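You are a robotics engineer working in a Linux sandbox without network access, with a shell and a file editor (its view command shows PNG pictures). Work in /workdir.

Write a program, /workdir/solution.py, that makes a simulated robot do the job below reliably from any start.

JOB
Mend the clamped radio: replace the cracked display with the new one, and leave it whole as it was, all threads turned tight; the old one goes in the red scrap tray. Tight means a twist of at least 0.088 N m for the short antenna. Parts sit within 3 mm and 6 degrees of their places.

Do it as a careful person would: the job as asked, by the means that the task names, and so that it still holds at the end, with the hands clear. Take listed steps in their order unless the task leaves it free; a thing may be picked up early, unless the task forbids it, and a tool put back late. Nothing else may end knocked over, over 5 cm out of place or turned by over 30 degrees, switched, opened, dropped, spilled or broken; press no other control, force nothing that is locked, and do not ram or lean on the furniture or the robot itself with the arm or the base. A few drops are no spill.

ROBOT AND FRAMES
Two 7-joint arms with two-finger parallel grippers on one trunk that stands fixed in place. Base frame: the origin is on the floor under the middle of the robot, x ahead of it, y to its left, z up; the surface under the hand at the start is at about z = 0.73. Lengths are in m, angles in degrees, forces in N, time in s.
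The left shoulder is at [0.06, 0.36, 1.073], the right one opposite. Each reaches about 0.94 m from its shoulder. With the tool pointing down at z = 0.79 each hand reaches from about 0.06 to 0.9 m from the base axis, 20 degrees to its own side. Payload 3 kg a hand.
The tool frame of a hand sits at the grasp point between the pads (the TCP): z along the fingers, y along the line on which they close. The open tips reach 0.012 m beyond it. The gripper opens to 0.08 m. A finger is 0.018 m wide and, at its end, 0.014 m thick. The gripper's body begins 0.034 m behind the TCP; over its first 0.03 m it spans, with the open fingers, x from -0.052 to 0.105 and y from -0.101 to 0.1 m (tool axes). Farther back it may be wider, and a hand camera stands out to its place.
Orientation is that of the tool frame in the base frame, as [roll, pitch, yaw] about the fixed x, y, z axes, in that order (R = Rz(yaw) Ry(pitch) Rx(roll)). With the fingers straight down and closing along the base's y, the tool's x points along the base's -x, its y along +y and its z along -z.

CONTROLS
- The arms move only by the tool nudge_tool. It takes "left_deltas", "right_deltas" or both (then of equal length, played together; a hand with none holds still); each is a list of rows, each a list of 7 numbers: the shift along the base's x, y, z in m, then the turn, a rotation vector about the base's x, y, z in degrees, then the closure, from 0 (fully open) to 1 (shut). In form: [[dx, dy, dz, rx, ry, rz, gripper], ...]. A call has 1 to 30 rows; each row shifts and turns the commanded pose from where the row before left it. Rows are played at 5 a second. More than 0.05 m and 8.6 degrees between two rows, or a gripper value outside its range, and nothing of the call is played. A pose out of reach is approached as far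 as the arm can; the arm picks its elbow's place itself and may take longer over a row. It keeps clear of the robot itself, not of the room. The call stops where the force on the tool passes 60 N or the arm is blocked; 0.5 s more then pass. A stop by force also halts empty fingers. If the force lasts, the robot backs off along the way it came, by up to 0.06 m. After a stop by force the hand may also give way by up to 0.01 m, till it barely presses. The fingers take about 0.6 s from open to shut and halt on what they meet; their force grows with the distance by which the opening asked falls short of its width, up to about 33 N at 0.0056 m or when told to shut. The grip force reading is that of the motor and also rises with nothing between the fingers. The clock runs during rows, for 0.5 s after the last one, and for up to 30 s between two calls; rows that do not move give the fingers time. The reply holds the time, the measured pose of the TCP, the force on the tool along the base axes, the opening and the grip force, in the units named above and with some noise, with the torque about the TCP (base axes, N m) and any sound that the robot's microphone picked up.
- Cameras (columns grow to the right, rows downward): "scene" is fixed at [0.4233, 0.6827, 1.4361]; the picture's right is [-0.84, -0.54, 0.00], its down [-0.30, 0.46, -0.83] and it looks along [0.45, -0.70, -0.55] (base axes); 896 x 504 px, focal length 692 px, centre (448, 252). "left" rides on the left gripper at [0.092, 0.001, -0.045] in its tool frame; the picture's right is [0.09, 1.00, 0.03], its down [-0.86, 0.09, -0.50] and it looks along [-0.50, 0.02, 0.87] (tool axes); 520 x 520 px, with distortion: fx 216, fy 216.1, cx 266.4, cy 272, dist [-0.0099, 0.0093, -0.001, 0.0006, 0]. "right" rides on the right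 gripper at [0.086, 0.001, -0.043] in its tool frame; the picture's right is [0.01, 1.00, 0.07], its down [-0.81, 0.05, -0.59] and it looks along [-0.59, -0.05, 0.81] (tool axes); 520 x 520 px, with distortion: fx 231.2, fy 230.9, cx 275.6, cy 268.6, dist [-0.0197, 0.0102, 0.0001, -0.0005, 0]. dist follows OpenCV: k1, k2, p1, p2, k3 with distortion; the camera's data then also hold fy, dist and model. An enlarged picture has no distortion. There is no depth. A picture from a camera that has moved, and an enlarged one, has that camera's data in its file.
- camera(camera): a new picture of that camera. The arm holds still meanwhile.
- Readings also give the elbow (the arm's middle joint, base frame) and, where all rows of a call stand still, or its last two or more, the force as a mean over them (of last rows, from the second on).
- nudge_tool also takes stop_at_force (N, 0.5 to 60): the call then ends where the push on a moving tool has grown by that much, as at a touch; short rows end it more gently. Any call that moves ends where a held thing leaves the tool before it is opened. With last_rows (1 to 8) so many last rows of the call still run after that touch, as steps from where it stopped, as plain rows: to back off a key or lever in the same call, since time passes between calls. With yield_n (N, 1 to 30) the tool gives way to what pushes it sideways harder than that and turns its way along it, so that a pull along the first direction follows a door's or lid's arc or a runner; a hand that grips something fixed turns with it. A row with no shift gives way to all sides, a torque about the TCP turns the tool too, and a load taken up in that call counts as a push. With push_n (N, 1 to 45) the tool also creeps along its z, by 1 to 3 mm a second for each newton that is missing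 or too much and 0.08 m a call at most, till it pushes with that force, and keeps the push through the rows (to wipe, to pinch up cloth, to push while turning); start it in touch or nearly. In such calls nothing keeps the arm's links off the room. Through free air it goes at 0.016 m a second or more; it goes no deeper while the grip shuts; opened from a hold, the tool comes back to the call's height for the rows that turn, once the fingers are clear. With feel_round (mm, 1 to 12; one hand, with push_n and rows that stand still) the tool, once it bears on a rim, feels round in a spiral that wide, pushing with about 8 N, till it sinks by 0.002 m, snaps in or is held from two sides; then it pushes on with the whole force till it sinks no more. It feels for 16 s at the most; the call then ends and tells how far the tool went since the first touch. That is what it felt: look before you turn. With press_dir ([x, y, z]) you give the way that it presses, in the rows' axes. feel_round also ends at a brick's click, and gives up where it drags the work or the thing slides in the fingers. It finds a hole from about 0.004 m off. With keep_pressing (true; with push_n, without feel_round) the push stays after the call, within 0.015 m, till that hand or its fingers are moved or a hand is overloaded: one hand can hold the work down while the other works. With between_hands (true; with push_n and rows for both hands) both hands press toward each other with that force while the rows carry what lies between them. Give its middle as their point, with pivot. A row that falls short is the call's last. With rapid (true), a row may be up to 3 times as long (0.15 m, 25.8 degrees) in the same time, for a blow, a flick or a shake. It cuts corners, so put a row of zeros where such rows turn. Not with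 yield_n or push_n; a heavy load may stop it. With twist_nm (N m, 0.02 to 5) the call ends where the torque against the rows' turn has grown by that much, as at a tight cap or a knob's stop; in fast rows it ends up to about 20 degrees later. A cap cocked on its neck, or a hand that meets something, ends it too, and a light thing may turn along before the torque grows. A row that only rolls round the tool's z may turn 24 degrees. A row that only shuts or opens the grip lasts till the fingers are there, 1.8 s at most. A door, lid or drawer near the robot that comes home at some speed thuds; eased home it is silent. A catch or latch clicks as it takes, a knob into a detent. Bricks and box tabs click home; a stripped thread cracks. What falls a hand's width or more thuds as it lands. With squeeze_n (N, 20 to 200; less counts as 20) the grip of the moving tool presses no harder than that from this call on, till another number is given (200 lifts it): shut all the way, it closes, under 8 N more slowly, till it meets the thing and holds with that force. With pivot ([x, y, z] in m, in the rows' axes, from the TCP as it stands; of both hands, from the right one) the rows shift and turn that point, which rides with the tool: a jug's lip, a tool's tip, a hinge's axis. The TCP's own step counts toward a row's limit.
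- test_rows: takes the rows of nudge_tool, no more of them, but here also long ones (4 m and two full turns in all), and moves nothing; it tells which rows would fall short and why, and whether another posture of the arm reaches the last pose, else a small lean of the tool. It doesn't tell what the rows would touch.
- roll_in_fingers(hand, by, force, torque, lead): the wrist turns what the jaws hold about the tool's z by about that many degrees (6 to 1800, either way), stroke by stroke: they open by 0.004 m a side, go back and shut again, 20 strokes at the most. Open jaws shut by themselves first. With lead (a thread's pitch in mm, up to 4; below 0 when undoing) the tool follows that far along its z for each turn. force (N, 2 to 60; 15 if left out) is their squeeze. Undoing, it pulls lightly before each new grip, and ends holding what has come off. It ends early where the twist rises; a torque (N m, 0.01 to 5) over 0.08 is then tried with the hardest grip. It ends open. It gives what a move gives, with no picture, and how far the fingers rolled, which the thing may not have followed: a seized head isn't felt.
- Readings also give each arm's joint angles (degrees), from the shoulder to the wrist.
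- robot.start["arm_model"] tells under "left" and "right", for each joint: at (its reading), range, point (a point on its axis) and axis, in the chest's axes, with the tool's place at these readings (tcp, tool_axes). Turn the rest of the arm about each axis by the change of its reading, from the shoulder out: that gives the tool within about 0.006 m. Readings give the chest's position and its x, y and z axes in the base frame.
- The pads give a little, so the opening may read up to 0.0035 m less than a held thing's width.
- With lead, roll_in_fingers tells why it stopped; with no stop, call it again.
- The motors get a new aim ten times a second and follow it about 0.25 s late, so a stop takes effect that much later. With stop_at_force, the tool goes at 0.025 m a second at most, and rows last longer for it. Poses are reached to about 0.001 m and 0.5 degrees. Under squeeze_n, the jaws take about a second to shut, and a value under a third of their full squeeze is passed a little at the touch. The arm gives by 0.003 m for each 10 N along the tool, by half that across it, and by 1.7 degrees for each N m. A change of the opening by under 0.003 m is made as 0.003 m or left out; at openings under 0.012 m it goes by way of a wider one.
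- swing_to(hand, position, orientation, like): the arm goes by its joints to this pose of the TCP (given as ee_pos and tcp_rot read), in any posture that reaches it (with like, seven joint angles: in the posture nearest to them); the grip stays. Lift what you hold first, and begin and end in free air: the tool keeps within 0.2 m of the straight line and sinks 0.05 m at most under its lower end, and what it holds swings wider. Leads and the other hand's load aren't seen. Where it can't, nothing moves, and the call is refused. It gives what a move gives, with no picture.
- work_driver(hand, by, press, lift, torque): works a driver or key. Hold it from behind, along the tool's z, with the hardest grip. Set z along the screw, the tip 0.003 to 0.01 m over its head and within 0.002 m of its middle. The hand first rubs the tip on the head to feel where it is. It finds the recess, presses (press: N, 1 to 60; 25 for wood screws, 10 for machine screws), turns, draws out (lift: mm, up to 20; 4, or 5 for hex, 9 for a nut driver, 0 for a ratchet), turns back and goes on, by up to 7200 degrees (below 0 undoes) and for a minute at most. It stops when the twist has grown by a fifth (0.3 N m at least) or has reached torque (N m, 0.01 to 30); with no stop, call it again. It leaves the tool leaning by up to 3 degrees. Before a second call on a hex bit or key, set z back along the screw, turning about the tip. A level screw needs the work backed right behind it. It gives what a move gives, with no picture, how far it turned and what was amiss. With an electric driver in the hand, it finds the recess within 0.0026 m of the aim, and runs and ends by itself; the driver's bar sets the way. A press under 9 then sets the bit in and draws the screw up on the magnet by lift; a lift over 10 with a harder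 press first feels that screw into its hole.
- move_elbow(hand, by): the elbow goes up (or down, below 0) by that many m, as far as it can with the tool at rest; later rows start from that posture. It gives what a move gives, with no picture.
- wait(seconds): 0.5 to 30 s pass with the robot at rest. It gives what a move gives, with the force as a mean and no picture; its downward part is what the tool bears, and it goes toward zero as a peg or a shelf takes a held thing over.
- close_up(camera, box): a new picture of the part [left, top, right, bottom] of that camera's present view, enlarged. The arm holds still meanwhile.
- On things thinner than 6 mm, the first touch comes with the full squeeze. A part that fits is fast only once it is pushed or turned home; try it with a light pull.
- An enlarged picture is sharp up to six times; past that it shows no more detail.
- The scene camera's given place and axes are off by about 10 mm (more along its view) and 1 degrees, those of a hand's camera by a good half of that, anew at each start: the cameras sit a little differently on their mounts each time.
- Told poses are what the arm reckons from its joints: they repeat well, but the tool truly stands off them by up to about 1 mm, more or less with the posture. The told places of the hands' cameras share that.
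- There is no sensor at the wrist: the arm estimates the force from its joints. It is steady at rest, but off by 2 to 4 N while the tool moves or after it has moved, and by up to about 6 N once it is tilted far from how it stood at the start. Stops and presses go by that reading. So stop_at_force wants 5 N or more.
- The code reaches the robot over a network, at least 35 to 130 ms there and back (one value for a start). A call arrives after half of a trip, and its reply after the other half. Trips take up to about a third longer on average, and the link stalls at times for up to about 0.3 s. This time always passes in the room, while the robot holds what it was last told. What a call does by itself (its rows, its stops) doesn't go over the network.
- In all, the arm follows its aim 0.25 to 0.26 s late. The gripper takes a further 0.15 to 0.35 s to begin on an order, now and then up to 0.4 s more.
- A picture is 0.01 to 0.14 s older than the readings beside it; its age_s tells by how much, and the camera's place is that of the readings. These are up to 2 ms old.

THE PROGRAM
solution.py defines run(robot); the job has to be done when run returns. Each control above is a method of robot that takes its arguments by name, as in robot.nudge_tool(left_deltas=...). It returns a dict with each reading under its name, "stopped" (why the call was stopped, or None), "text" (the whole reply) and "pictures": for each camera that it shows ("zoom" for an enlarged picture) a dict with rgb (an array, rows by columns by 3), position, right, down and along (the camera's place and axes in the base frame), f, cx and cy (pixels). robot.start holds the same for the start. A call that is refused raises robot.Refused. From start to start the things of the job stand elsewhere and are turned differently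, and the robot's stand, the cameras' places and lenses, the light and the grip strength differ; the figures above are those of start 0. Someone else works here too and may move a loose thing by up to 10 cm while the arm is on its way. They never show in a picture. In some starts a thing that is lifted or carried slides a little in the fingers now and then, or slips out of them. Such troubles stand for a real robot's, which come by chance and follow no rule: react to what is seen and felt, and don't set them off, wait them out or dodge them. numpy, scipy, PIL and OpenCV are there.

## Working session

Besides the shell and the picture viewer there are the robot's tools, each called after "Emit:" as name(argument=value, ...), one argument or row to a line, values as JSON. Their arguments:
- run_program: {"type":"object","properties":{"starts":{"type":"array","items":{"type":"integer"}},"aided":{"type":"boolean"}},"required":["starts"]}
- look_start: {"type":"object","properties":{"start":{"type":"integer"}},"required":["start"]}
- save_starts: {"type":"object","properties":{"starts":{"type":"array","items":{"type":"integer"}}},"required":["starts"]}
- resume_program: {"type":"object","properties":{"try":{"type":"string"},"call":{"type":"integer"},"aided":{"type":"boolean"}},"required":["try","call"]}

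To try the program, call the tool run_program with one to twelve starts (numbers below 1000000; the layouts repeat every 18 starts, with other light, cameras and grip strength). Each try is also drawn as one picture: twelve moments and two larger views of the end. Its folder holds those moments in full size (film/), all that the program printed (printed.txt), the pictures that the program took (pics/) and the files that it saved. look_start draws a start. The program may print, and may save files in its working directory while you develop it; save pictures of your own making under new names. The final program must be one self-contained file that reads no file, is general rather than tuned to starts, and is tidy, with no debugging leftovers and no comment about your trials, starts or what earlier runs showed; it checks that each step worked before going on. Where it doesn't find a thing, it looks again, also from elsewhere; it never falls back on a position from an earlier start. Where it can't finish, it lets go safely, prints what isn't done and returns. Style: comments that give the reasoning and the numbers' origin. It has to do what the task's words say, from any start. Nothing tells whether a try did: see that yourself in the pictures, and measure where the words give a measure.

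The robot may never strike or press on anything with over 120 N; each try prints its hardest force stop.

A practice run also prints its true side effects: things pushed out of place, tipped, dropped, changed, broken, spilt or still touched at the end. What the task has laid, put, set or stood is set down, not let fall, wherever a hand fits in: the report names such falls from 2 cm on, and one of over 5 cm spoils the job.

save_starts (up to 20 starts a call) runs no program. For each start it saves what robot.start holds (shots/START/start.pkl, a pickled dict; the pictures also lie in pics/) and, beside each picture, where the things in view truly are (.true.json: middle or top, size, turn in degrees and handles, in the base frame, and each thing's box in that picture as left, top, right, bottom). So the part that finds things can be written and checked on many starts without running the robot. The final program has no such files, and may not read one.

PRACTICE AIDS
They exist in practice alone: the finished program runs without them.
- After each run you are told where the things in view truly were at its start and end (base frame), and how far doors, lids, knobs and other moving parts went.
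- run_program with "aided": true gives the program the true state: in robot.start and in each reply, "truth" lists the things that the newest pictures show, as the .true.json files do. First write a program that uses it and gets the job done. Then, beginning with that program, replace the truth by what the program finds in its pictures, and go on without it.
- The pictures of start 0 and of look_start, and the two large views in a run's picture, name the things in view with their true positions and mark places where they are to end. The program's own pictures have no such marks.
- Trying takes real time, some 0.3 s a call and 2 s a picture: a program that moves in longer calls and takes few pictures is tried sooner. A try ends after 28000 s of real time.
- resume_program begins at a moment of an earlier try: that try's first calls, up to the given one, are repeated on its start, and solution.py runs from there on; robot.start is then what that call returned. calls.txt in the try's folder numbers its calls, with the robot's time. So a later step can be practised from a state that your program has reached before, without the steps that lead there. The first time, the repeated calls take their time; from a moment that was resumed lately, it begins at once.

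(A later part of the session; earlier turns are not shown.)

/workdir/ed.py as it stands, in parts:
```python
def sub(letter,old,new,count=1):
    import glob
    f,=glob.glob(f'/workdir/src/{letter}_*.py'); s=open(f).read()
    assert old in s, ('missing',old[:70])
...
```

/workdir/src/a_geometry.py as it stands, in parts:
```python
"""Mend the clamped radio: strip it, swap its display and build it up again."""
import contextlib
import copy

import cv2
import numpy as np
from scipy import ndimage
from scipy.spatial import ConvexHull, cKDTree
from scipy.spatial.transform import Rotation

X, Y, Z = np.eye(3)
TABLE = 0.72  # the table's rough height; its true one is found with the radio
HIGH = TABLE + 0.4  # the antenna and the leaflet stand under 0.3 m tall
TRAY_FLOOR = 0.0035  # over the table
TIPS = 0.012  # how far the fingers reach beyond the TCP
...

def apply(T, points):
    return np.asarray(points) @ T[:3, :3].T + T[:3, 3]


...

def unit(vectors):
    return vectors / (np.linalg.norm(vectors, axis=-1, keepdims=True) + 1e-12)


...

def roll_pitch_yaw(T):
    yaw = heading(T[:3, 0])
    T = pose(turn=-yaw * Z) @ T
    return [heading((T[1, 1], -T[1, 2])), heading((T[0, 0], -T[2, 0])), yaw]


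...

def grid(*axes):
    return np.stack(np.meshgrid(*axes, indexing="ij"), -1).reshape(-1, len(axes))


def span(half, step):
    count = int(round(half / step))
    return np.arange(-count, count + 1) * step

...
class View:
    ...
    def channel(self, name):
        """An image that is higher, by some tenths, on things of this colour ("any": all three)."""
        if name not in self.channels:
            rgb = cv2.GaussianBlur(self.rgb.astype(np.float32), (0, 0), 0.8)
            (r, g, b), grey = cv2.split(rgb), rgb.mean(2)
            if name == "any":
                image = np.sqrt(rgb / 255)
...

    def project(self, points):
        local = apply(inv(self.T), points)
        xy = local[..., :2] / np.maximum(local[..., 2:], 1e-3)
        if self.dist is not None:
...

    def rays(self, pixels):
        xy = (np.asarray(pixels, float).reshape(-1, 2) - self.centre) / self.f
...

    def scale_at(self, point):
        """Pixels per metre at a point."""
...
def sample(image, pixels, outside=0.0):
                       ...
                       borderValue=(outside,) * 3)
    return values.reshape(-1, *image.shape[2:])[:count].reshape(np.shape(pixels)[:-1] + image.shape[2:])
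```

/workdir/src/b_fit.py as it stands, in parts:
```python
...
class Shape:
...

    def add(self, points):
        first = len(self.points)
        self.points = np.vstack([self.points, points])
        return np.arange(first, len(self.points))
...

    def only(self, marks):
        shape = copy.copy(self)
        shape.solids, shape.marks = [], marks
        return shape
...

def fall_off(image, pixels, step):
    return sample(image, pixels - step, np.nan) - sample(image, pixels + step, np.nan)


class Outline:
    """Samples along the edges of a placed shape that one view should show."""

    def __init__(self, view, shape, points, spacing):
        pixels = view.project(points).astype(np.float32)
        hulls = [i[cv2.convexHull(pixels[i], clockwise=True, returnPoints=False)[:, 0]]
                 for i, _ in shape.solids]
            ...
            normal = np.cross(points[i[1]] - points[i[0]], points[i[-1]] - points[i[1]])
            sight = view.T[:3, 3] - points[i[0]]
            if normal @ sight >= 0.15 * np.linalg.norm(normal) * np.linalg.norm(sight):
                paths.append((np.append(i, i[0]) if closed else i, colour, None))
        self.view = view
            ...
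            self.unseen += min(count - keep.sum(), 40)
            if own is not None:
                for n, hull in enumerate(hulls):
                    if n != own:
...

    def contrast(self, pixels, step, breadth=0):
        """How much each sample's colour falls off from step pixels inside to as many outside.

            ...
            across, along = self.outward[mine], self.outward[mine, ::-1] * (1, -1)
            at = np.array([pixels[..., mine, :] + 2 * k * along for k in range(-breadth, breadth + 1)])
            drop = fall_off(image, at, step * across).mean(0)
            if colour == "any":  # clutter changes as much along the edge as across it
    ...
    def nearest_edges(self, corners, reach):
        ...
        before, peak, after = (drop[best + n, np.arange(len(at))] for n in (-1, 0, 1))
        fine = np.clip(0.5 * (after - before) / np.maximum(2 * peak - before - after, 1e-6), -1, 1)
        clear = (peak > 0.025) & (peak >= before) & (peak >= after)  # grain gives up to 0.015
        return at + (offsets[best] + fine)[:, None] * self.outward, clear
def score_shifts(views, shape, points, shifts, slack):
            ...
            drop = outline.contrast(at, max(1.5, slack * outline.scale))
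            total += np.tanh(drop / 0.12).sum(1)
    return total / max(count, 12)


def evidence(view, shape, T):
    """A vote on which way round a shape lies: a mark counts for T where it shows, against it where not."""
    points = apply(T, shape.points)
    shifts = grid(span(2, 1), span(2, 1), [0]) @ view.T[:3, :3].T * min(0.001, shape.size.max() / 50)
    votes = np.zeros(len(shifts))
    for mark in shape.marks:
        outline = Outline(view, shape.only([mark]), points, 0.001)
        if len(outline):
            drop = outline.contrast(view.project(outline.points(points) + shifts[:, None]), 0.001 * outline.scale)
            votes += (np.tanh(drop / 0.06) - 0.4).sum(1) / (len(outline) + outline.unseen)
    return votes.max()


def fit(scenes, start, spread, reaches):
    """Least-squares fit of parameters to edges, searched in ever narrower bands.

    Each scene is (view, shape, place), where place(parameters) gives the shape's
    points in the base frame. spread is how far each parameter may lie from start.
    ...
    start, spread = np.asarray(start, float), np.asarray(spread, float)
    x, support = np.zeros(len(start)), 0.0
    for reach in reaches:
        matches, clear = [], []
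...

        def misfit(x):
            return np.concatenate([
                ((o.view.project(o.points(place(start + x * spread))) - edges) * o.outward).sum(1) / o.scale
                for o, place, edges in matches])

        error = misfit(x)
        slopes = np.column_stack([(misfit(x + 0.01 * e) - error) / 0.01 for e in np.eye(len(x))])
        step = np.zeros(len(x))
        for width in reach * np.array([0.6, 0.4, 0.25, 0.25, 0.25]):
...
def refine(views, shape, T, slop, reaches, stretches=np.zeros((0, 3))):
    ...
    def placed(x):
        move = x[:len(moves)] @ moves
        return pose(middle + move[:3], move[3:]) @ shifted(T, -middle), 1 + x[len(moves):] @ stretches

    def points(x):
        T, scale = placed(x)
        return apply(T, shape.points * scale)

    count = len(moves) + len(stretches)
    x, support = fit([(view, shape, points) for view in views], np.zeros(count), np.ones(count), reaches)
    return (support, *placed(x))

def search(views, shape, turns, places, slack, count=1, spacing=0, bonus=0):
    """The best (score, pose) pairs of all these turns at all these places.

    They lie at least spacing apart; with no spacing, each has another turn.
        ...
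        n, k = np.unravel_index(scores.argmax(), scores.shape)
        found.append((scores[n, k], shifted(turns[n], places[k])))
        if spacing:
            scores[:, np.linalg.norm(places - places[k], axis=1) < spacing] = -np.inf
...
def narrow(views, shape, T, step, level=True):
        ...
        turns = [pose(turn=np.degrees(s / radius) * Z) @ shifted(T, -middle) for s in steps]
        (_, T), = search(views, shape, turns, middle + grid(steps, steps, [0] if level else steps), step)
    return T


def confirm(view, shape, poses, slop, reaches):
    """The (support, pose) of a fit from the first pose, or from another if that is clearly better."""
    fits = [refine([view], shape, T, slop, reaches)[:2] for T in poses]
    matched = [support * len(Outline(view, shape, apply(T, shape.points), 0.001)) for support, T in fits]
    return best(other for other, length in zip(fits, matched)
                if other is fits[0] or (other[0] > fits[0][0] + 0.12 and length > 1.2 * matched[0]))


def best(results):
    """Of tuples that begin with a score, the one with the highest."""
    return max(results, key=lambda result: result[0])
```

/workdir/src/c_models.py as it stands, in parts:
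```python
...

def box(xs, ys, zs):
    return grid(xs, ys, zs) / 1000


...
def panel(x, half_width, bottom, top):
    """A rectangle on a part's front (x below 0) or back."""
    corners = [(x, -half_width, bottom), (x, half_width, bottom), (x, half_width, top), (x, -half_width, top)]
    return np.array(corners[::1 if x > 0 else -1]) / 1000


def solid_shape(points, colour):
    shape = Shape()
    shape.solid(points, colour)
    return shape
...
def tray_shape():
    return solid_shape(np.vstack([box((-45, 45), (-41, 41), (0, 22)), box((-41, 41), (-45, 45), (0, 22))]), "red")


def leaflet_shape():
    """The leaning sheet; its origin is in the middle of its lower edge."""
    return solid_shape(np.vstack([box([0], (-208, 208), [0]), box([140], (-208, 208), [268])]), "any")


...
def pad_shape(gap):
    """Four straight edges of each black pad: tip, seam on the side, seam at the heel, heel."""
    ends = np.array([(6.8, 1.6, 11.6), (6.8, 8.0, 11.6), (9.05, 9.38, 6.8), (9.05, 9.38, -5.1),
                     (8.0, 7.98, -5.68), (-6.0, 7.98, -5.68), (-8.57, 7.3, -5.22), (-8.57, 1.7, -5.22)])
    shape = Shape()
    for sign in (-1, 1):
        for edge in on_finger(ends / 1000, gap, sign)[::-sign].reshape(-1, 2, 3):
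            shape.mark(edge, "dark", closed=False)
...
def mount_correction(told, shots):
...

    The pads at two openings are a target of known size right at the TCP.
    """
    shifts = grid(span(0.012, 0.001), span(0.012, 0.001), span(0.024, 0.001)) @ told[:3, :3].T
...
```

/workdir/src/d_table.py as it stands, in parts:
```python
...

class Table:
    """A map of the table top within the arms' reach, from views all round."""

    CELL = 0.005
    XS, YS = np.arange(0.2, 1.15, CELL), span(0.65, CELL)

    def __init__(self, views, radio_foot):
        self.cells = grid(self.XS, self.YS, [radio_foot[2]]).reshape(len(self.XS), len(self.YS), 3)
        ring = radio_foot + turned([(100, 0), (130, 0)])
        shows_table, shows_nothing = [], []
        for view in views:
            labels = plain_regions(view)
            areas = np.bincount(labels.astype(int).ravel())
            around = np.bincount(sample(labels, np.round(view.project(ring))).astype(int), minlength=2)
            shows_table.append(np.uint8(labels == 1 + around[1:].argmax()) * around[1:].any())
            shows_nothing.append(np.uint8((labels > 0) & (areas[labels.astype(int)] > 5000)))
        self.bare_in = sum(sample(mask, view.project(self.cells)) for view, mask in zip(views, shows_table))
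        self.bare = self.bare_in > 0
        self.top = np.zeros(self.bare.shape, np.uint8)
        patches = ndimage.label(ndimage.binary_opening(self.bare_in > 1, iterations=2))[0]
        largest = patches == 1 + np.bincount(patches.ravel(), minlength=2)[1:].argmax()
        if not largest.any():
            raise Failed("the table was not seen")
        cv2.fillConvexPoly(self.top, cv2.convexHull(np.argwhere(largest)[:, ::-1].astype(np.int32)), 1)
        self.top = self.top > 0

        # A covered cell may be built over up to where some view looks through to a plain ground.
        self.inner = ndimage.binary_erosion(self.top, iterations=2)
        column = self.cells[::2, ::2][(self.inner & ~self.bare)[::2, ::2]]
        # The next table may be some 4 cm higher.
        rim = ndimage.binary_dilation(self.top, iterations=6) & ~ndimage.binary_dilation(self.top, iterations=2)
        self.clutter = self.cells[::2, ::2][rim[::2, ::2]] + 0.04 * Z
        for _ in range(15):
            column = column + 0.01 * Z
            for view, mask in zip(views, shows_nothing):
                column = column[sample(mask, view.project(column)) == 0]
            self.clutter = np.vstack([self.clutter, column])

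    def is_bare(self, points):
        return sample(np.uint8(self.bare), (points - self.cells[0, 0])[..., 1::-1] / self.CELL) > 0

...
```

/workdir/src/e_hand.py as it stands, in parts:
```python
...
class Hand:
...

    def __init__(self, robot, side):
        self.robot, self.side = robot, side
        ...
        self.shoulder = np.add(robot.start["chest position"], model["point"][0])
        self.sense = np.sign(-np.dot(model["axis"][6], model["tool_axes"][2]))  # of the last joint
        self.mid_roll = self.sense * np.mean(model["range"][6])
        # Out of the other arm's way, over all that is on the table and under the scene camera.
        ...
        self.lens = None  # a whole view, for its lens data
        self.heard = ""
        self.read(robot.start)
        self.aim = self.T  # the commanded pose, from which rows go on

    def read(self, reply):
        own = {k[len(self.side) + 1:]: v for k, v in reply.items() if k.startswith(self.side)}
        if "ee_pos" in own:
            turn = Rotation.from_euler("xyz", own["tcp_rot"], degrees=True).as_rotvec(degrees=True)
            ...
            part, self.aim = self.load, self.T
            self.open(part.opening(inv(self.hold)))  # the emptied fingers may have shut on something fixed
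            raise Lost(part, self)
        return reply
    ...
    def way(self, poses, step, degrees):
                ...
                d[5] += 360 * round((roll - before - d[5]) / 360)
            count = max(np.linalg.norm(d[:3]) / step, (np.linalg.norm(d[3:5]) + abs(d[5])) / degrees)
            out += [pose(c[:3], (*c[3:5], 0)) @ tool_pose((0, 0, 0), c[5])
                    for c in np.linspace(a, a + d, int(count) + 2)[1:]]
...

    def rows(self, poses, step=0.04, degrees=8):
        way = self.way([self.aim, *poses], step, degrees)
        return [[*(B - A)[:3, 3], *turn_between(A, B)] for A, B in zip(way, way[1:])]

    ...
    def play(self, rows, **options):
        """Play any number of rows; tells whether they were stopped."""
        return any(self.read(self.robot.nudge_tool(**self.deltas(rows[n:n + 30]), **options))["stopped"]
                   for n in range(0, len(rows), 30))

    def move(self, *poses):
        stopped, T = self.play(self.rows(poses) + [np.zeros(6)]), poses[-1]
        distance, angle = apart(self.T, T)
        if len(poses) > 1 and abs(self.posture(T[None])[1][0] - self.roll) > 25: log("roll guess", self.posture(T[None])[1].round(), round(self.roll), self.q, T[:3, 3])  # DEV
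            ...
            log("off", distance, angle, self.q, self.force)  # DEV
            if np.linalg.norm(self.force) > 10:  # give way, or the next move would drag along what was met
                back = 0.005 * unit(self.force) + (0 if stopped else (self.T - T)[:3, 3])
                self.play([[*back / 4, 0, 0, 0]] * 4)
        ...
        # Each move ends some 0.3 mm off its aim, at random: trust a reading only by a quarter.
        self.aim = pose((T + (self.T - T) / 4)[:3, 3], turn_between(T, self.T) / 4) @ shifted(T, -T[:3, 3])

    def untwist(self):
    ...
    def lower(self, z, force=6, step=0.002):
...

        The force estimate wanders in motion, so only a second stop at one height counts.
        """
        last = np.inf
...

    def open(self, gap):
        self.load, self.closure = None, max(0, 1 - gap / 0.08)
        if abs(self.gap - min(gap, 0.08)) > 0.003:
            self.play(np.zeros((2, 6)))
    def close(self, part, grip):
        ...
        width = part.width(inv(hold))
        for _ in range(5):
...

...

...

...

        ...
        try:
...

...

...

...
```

```bash
cd /workdir && cat > /tmp/tidy1.py <<'E'
import sys; sys.path.insert(0,'/workdir')
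from ed import *
# ---- a
sub('a','"""Mend the clamped radio: strip it, swap its display and build it up again."""\n','''"""Mend the clamped radio: strip it, swap its display and build it up again.

The display sits in a pocket under the housing, which the two knobs and the antenna hold down.
So the left hand unscrews the antenna, pulls off the knobs and the housing, stands them on the
table, swaps the displays, and fits everything again in the order of the leaflet. The right
hand only brings or carries what the left one cannot reach well.

There is no depth, so things are found by fitting the edges of models to the pictures of the
hand cameras. A fit's "support" is the share of the model's outline that lies on a clear edge:
chance gives up to about 0.35, the real thing 0.5 to 1. The last millimetre is found by touch.
A step that goes wrong raises a Mishap; what has gone astray is then looked for, and the step
is done again.
"""
''')
sub('a','TRAY_FLOOR = 0.0035  # over the table','TRAY_FLOOR = 0.0035  # the thickness of the tray\'s floor')
sub('a','''def unit(vectors):
''','''def height_of(points):
    """The height of the lowest of some points."""
    return points[:, 2].min()


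def unit(vectors):
''') if False else None
sub('a','''def apply(T, points):
''','''def apply(T, points):
    """Points given in the frame T, in the frame that T is given in."""
''')
sub('a','''def roll_pitch_yaw(T):
''','''def roll_pitch_yaw(T):
    """The orientation as the robot's calls take it."""
''')
sub('a','''def grid(*axes):
''','''def grid(*axes):
    """All combinations of the axes' values, one to a row."""
''')
sub('a','''def span(half, step):
''','''def span(half, step):
    """Values from -half to half, with 0 among them."""
''')
sub('a','''        """An image that is higher, by some tenths, on things of this colour ("any": all three)."""
''','''        """An image that is higher, by some tenths, on things of this colour ("any": all three).

        Roots and ratios make it depend little on the light's brightness.
        """
''')
sub('a','''    def project(self, points):
''','''    def project(self, points):
        """The pixels at which points show, by OpenCV's lens model."""
''')
cut('a','    def rays(self, pixels):','    def scale_at','')
sub('a','''    return values.reshape(-1, *image.shape[2:])[:count].reshape(np.shape(pixels)[:-1] + image.shape[2:])
''','''    values = values.reshape(-1, *image.shape[2:])[:count]
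    return values.reshape(np.shape(pixels)[:-1] + image.shape[2:])
''')
# ---- b
sub('b','''    def add(self, points):
''','''    def add(self, points):
        """Take in more corners; returns their indices."""
''')
sub('b','''    def only(self, marks):
''','''    def only(self, marks):
        """The shape with nothing but these marks."""
''')
sub('b','''def fall_off(image, pixels, step):
''','''def fall_off(image, pixels, step):
    """By how much an image falls from one step before each pixel to one step after it."""
''')
sub('b','''    """Samples along the edges of a placed shape that one view should show."""
''','''    """Samples along the edges of a placed shape that one view should show.

    Each lies a share of the way from a first to a second corner, and so moves with the shape.
    """
''')
sub('b','''            sight = view.T[:3, 3] - points[i[0]]
''','''            sight = view.T[:3, 3] - points[i[0]]
            # A mark that is seen at under 9 degrees, or from behind, does not show.
''')
sub('b','''            if own is not None:
''','''            if own is not None:  # a silhouette ends where it runs into another solid
''')
sub('b','''            at = np.array([pixels[..., mine, :] + 2 * k * along for k in range(-breadth, breadth + 1)])
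''','''            at = np.array([pixels[..., mine, :] + k * along for k in span(2 * breadth, 2)])
''')
sub('b','''        fine = np.clip(0.5 * (after - before) / np.maximum(2 * peak - before - after, 1e-6), -1, 1)
''','''        # A parabola through the three gives the fraction of a pixel.
        fine = np.clip(0.5 * (after - before) / np.maximum(2 * peak - before - after, 1e-6), -1, 1)
''')
sub('b','''            total += np.tanh(drop / 0.12).sum(1)
''','''            total += np.tanh(drop / 0.12).sum(1)  # a fair edge; a stark one counts little more
''')
cut('b','def evidence(','def fit(','''def evidence(view, shape, T):
    """A vote on which way round a shape lies: a mark counts for T if it shows, else against it."""
    points = apply(T, shape.points)
    step = min(0.001, shape.size.max() / 50)
    shifts = grid(span(2, 1), span(2, 1), [0]) @ view.T[:3, :3].T * step
    votes = np.zeros(len(shifts))
    for mark in shape.marks:
        outline = Outline(view, shape.only([mark]), points, 0.001)
        if len(outline):
            at = view.project(outline.points(points) + shifts[:, None])
            drop = outline.contrast(at, 0.001 * outline.scale)
            # A mark is fainter than a silhouette; it shows if four tenths of its border do.
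            votes += (np.tanh(drop / 0.06) - 0.4).sum(1) / (len(outline) + outline.unseen)
    return votes.max()


''')
sub('b','''        def misfit(x):
            return np.concatenate([
                ((o.view.project(o.points(place(start + x * spread))) - edges) * o.outward).sum(1) / o.scale
                for o, place, edges in matches])

        error = misfit(x)
        slopes = np.column_stack([(misfit(x + 0.01 * e) - error) / 0.01 for e in np.eye(len(x))])
''','''        error = misfit(x, matches)
        slopes = np.column_stack([(misfit(x + 0.01 * e, matches) - error) / 0.01
                                  for e in np.eye(len(x))])
''')
sub('b','''    x, support = np.zeros(len(start)), 0.0
''','''
    def misfit(x, matches):
        return np.concatenate([outline.distances(place(start + x * spread), edges)
                               for outline, place, edges in matches])

    x, support = np.zeros(len(start)), 0.0
''')
sub('b','''    def contrast(self, pixels, step, breadth=0):
''','''    def distances(self, corners, edges):
        """How far each sample lies outside of its edge in the picture, in m."""
        off = self.view.project(self.points(corners)) - edges
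        return (off * self.outward).sum(1) / self.scale

    def contrast(self, pixels, step, breadth=0):
''')
sub('b','''        return pose(middle + move[:3], move[3:]) @ shifted(T, -middle), 1 + x[len(moves):] @ stretches
''','''        moved = pose(middle + move[:3], move[3:]) @ shifted(T, -middle)
        return moved, 1 + x[len(moves):] @ stretches
''')
sub('b','''        T, scale = placed(x)
        return apply(T, shape.points * scale)
''','''        moved, scale = placed(x)
        return apply(moved, shape.points * scale)
''')
sub('b','''    x, support = fit([(view, shape, points) for view in views], np.zeros(count), np.ones(count), reaches)
''','''    scenes = [(view, shape, points) for view in views]
    x, support = fit(scenes, np.zeros(count), np.ones(count), reaches)
''')
sub('b','''        (_, T), = search(views, shape, turns, middle + grid(steps, steps, [0] if level else steps), step)
''','''        places = middle + grid(steps, steps, [0] if level else steps)
        T, = search(views, shape, turns, places, step)
''')
sub('b','''    """The best (score, pose) pairs of all these turns at all these places.
''','''    """The poses that match best, of all these turns at all these places.
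''')
sub('b','''        found.append((scores[n, k], shifted(turns[n], places[k])))
''','''        found.append(shifted(turns[n], places[k]))
''')
cut('b','def confirm(','def best(','''def confirm(view, shape, poses, slop, reaches):
    """The (support, pose) of a fit from the first pose, or from another if that is clearly better.

    Among many tries one may do a little better by chance, or by hiding most of its outline.
    """
    fits = [refine([view], shape, T, slop, reaches)[:2] for T in poses]
    matched = [support * len(Outline(view, shape, apply(T, shape.points), 0.001))
               for support, T in fits]
    better = [other for other, length in zip(fits, matched)
              if other[0] > fits[0][0] + 0.12 and length > 1.2 * matched[0]]
    return best([fits[0], *better])


''')
# ---- c
sub('c','''def box(xs, ys, zs):
''','''def box(xs, ys, zs):
    """The corners of a box, from its ends along each axis."""
''')
sub('c','''    corners = [(x, -half_width, bottom), (x, half_width, bottom), (x, half_width, top), (x, -half_width, top)]
''','''    corners = [(x, -half_width, bottom), (x, half_width, bottom),
               (x, half_width, top), (x, -half_width, top)]
''')
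sub('c','''    return solid_shape(np.vstack([box((-45, 45), (-41, 41), (0, 22)), box((-41, 41), (-45, 45), (0, 22))]), "red")
''','''    """A square with its corners cut."""
    crossed = [box((-45, 45), (-41, 41), (0, 22)), box((-41, 41), (-45, 45), (0, 22))]
    return solid_shape(np.vstack(crossed), "red")
''')
sub('c','''    return solid_shape(np.vstack([box([0], (-208, 208), [0]), box([140], (-208, 208), [268])]), "any")
''','''    edges = [box([0], (-208, 208), [0]), box([140], (-208, 208), [268])]
    return solid_shape(np.vstack(edges), "any")
''')
sub('c','''    The pads at two openings are a target of known size right at the TCP.
''','''    The pads at two openings are a target of known size right at the TCP. The search spans
    twice the error that the told place is said to have.
''')
# ---- d
cut('d','class Table:',None,'''class Table:
    """A map of the table top within the arms' reach, from views all round."""

    CELL = 0.005
    XS, YS = np.arange(0.2, 1.15, CELL), span(0.65, CELL)

    def __init__(self, views, radio_foot):
        self.cells = grid(self.XS, self.YS, [radio_foot[2]]).reshape(len(self.XS), len(self.YS), 3)
        # In a picture, the table is the plain region that lies round the clamp.
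        ring = radio_foot + turned([(100, 0), (130, 0)])
        self.bare_in = 0  # in how many views each cell shows bare
        grounds = []  # where each view shows a plain region too large for a thing on the table
        for view in views:
            labels = plain_regions(view)
            on_ring = sample(labels, np.round(view.project(ring))).astype(int)
            votes = np.bincount(on_ring, minlength=2)[1:]
            table = np.uint8(labels == 1 + votes.argmax()) * votes.any()
            self.bare_in += sample(table, view.project(self.cells))
            areas = np.bincount(labels.astype(int).ravel())
            grounds.append(np.uint8((labels > 0) & (areas[labels.astype(int)] > 5000)))
        self.bare = self.bare_in > 0
        self.top = self.find_top()
        self.inner = ndimage.binary_erosion(self.top, iterations=2)
        self.clutter = self.find_clutter(views, grounds)

    def find_top(self):
        """The top's cells: the convex hull of the largest patch that two views show bare."""
        patches = ndimage.label(ndimage.binary_opening(self.bare_in > 1, iterations=2))[0]
        largest = patches == 1 + np.bincount(patches.ravel(), minlength=2)[1:].argmax()
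        if not largest.any():
            raise Failed("the table was not seen")
        top = np.zeros(self.bare.shape, np.uint8)
        cv2.fillConvexPoly(top, cv2.convexHull(np.argwhere(largest)[:, ::-1].astype(np.int32)), 1)
        return top > 0

    def find_clutter(self, views, grounds):
        """Points, 1 cm apart, at which something may stand."""
        # The next table, just beyond the edge, may be some 4 cm higher.
        rim = (ndimage.binary_dilation(self.top, iterations=6)
               & ~ndimage.binary_dilation(self.top, iterations=2))
        layers = [self.cells[::2, ::2][rim[::2, ::2]] + 0.04 * Z]
        # A covered cell may be built over, up to where some view looks through to a plain ground.
        layer = self.cells[::2, ::2][(self.inner & ~self.bare)[::2, ::2]]
        for _ in range(15):  # only the radio and the leaflet are taller, and they have models
            layer = layer + 0.01 * Z
            for view, ground in zip(views, grounds):
                layer = layer[sample(ground, view.project(layer)) == 0]
            layers.append(layer)
        return np.vstack(layers)

    def is_bare(self, points):
        return sample(np.uint8(self.bare), (points - self.cells[0, 0])[..., 1::-1] / self.CELL) > 0

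    def suspects(self):
        """Cells on the table that few views show bare: there a thing may stand."""
        covered = self.bare_in < 0.6 * ndimage.maximum_filter(self.bare_in, 15)
        return self.cells[ndimage.binary_dilation((covered | ~self.bare) & self.inner)]
''')
E
python /tmp/tidy1.py && cat src/[a-d]_*.py | grep -v '# DEV$' | awk 'length>100 {print length": "$0}'; grep -n "search(" src/[e-h]*.py | cut -c1-170
```

```text
104:                      (8.0, 7.98, -5.68), (-6.0, 7.98, -5.68), (-8.57, 7.3, -5.22), (-8.57, 1.7, -5.22)])
102:         scenes.append((view, shape, lambda x, points=shape.points: apply(pose(x[:3], x[3:]), points)))
src/e_hand.py:276:        (_, far), = search([view], shape, far, grid(span(0.006, 0.003), [0], span(0.006, 0.003)), 0.002)
src/e_hand.py:279:        slid = [search([view], shape, turns @ T, shifts, 0.001)[0][1] for T in (before, far)]
src/f_bench.py:270:            guesses = search(views, shape, [pose(turn=yaw * Z) for yaw in (-30, 0, 30)], places, 0.011, 5, 0.03)
src/f_bench.py:297:        (_, T), = search(views, shape, turns, likely, 0.012)
src/f_bench.py:326:        starts = search(views, part.shape, part.turns(odd, manner == "propped"), near, 2 * part.fine,
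src/f_bench.py:346:        return [T for _, T in search(views, thing.shape, thing.turns(rough=True), places, 0.004, count, 0.025, bonus)]
src/f_bench.py:406:        (_, T), = search(views, part.shape, [part.home], rises, 0.0015)
src/f_bench.py:425:        (_, moved), = search([view], thing.shape, [thing.T], grid(*[span(0.008, 0.002)] * 2, [0]), 0.002)
```

```bash
cd /workdir && cat > /tmp/tidy2.py <<'E'
import sys; sys.path.insert(0,'/workdir')
from ed import *
cut('c','    ends = np.array([(6.8, 1.6, 11.6)','    shape = Shape()\n    for sign','''    ends = np.array([(6.8, 1.6, 11.6), (6.8, 8.0, 11.6),
                     (9.05, 9.38, 6.8), (9.05, 9.38, -5.1),
                     (8.0, 7.98, -5.68), (-6.0, 7.98, -5.68),
                     (-8.57, 7.3, -5.22), (-8.57, 1.7, -5.22)])
''')
sub('c','''        scenes.append((view, shape, lambda x, points=shape.points: apply(pose(x[:3], x[3:]), points)))
''','''        scenes.append((view, shape, lambda x, pads=shape.points: apply(pose(x[:3], x[3:]), pads)))
''')
# ---- e
cut('e','class Hand:','    def __init__(self, robot, side)','''class Hand:
    """Moves, grips and looks. Any of its calls raises Lost if the load has left the fingers."""

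    # Balls (x, y, z, radius in mm; left tool frame) round the hand, measured in pictures of it.
    BODY = np.vstack([
        grid([0], span(84, 21), (-58, -95), [26]),  # the gripper's bar
        grid([-41], span(28, 28), [-70], [24]),  # the box on its back
        [(55, 0, -88, 16), (94, 0, -72, 28)],  # the camera on its stalk
        grid([0], [0], (-135, -180, -235), [52]),  # the flange
        [(0, 55, -133, 44), (-14, 76, -128, 26), (14, 76, -128, 26)],  # the lump on its side
    ]) / 1000
    # The same for a finger, from its pad's face; the first ball is the tip once the jaws have
    # shut by 8 mm. Fingers do least harm where they touch, so they are taken 7 mm too thin.
    FINGER = np.array([(0, -1, 3, 2), (0, 7, 3, 2), (0, 14, -12, 4), (0, 22, -28, 7)]) / 1000

''')
sub('e','''        self.sense = np.sign(-np.dot(model["axis"][6], model["tool_axes"][2]))  # of the last joint
''','''        # Which way the last joint turns the tool, and the middle of its range.
        self.sense = np.sign(-np.dot(model["axis"][6], model["tool_axes"][2]))
''')
sub('e','''        self.heard = ""
        self.read(robot.start)''','''        self.heard = ""  # the sounds since this was last cleared
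        self.read(robot.start)''')
sub('e','''    def read(self, reply):
''','''    def read(self, reply):
        """Take in a call's readings, and hand the reply on."""
''')
sub('e','''            self.open(part.opening(inv(self.hold)))  # the emptied fingers may have shut on something fixed
''','''            # The emptied fingers go on shutting, and may have got hold of something fixed.
            self.open(part.opening(inv(self.hold)))
''')
sub('e','''            count = max(np.linalg.norm(d[:3]) / step, (np.linalg.norm(d[3:5]) + abs(d[5])) / degrees)
''','''            turn = np.linalg.norm(d[3:5]) + abs(d[5])
            count = max(np.linalg.norm(d[:3]) / step, turn / degrees)
''')
sub('e','''    def rows(self, poses, step=0.04, degrees=8):
''','''    def rows(self, poses, step=0.04, degrees=8):
        """Rows through the poses; a row may be 0.05 m and 8.6 degrees long at most."""
''')
sub('e','''        return any(self.read(self.robot.nudge_tool(**self.deltas(rows[n:n + 30]), **options))["stopped"]
                   for n in range(0, len(rows), 30))
''','''        for n in range(0, len(rows), 30):
            reply = self.robot.nudge_tool(**self.deltas(rows[n:n + 30]), **options)
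            if self.read(reply)["stopped"]:
                return True
        return False
''')
sub('e','''    def move(self, *poses):
''','''    def move(self, *poses):
        """Go through poses in free air, and make sure that the last one is reached."""
''')
sub('e','''            if np.linalg.norm(self.force) > 10:  # give way, or the next move would drag along what was met
''','''            if np.linalg.norm(self.force) > 10:  # well over the estimate's error of 6 N
                # Give way, or the next move would drag along what was met.
''')
sub('e','''        self.aim = pose((T + (self.T - T) / 4)[:3, 3], turn_between(T, self.T) / 4) @ shifted(T, -T[:3, 3])
''','''        place = (T + (self.T - T) / 4)[:3, 3]
        self.aim = pose(place, turn_between(T, self.T) / 4) @ shifted(T, -T[:3, 3])
''')
sub('e','''        The force estimate wanders in motion, so only a second stop at one height counts.
''','''        In motion the force estimate wanders by 4 N, so only a second stop at one height counts.
        Steps of 2 mm make 1 cm a second: a stop, 0.25 s late, then adds less than 10 N.
''')
sub('e','''    def open(self, gap):
''','''    def open(self, gap):
        """Set the fingers to this gap; the gripper makes no change of under 3 mm."""
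''')
sub('e','''        for _ in range(5):
            before = self.gap
''','''        for _ in range(5):  # until the fingers stand still
            before = self.gap
''')
sub('e','''        self.load, self.hold, self.balked, part.T, part.done = part, hold, False, None, False
''','''        self.load, self.hold, self.balked = part, hold, False
        part.T, part.done = None, False
''')
sub('e','''            dip = np.arccos(np.clip((fore ** 2 + length ** 2 - upper ** 2) / (2 * fore * length), -1, 1)) + 0.21
''','''            cosine = (fore ** 2 + length ** 2 - upper ** 2) / (2 * fore * length)
            dip = np.arccos(np.clip(cosine, -1, 1)) + 0.21
''')
sub('e','''        ease = np.hstack([(upper + fore - 0.006 - length) / 0.03, (length - 0.25) / 0.1,
                          (152 - abs(roll)) / 30, (dot(hinge, normal) + 0.1) / 0.4]).min(1)
''','''        ease = np.hstack([
            (upper + fore - 0.006 - length) / 0.03,  # the elbow is not stretched,
            (length - 0.25) / 0.1,  # nor folded up,
            (152 - abs(roll)) / 30,  # the last joint is short of its ends,
            (dot(hinge, normal) + 0.1) / 0.4,  # and the wrist is not flipped
        ]).min(1)
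''')
cut('e','        """For each pose, how far the arm','    def reaches','''        """For each pose, how far arm, hand and a load's points keep from a tree of obstacles.

        It is negative where the arm or the hand's body comes down to the given level.
        """
        finger = self.FINGER + (0, gap / 2, 0, 0)
        light = np.vstack([finger, finger * (1, -1, 1, 1), np.pad(load, ((0, 0), (0, 1)))])
        balls, forearm = np.vstack([light, self.body]), self.posture(poses)[2]
        centres = balls[:, :3] @ poses[:, :3, :3].transpose(0, 2, 1) + poses[:, None, :3, 3]
        centres = np.hstack([centres, forearm])
        radii = np.append(balls[:, 3], [0.06] * forearm.shape[1])
        room = (obstacles.query(centres, distance_upper_bound=0.09)[0] - radii).min(1)
        lowest = (centres[..., 2] - radii)[:, len(light):].min(1)
        return np.where(lowest > level + 0.002, room, -1)

''')
sub('e','''    def reaches(self, poses):
''','''    def reaches(self, poses):
        """Ask the robot whether the arm can go through these poses."""
''')
sub('e','''            for gap, groups in ((0.016''','''            # Nearly shut, both pads fit into one enlarged picture; open, each needs its own.
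            for gap, groups in ((0.016''')
sub('e','''    def view(self, picture):
''','''    def view(self, picture):
        """A picture of this hand's camera, with its true pose and without the fingers."""
''')
sub('e','''    def enlarged(self, points, margin):
''','''    def enlarged(self, points, margin):
        """A square close-up that shows the points, with a margin in m round them."""
''')
sub('e','''        """See how the load lies in the fingers; returns the distance and angle by which it has slid.
''','''        """See how the load lies in the fingers; returns the distance and angle that it has slid.
''')
cut('e','''        down = unit(-self.T[2, :3]''','''        log("hold"''','''        swings = not self.load.name.endswith("knob")  # too little of a knob shows to tell
        # It may have slid a little in any direction, or far by its own weight.
        down = unit(-self.T[2, :3] * (1, 0, 1))
        falls = grid(span(72 * swings, 12), np.arange(0, shape.size.max() / 2, 0.01))
        sunk = [pose(turn=angle * Y) @ shifted(before, by * down) for angle, by in falls]
        far, = search([view], shape, sunk, grid(span(0.006, 0.003), [0], span(0.006, 0.003)), 0.002)
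        shifts = grid(span(0.009, 0.0015), [0], span(0.009, 0.0015))
        turns = np.array([pose(turn=angle * Y) for angle in span(15 * swings, 3)])
        slid = [search([view], shape, turns @ T, shifts, 0.001)[0] for T in (before, far)]
        askew = [pose(turn=angle * Z) @ before for angle in (-13, 13) if not self.load.round]
        support, seen = confirm(view, shape, (before, *slid, *askew), slop, reaches)
        if self.load.name.endswith("display") and apart(inv(seen), self.load.grip)[1] < 15:
            # Its screen faces the camera then, and has a far crisper border than its body.
            by_screen = refine([view], shape.only(shape.marks), seen, slop, reaches)[:2]
            support, seen = best([(support, seen), by_screen])
''')
sub('e','''        if support > (0.3 if swings else 0.75):
''','''        if support > (0.3 if swings else 0.75):  # a knob's few edges match too easily
''')
E
python /tmp/tidy2.py && cat src/[a-e]_*.py | grep -v '# DEV$' | awk 'length>100 {print length": "$0}'
```

```text
101:         self.body = self.BODY * (1, 1 if side == "left" else -1, 1, 1)  # the hands mirror each other
```

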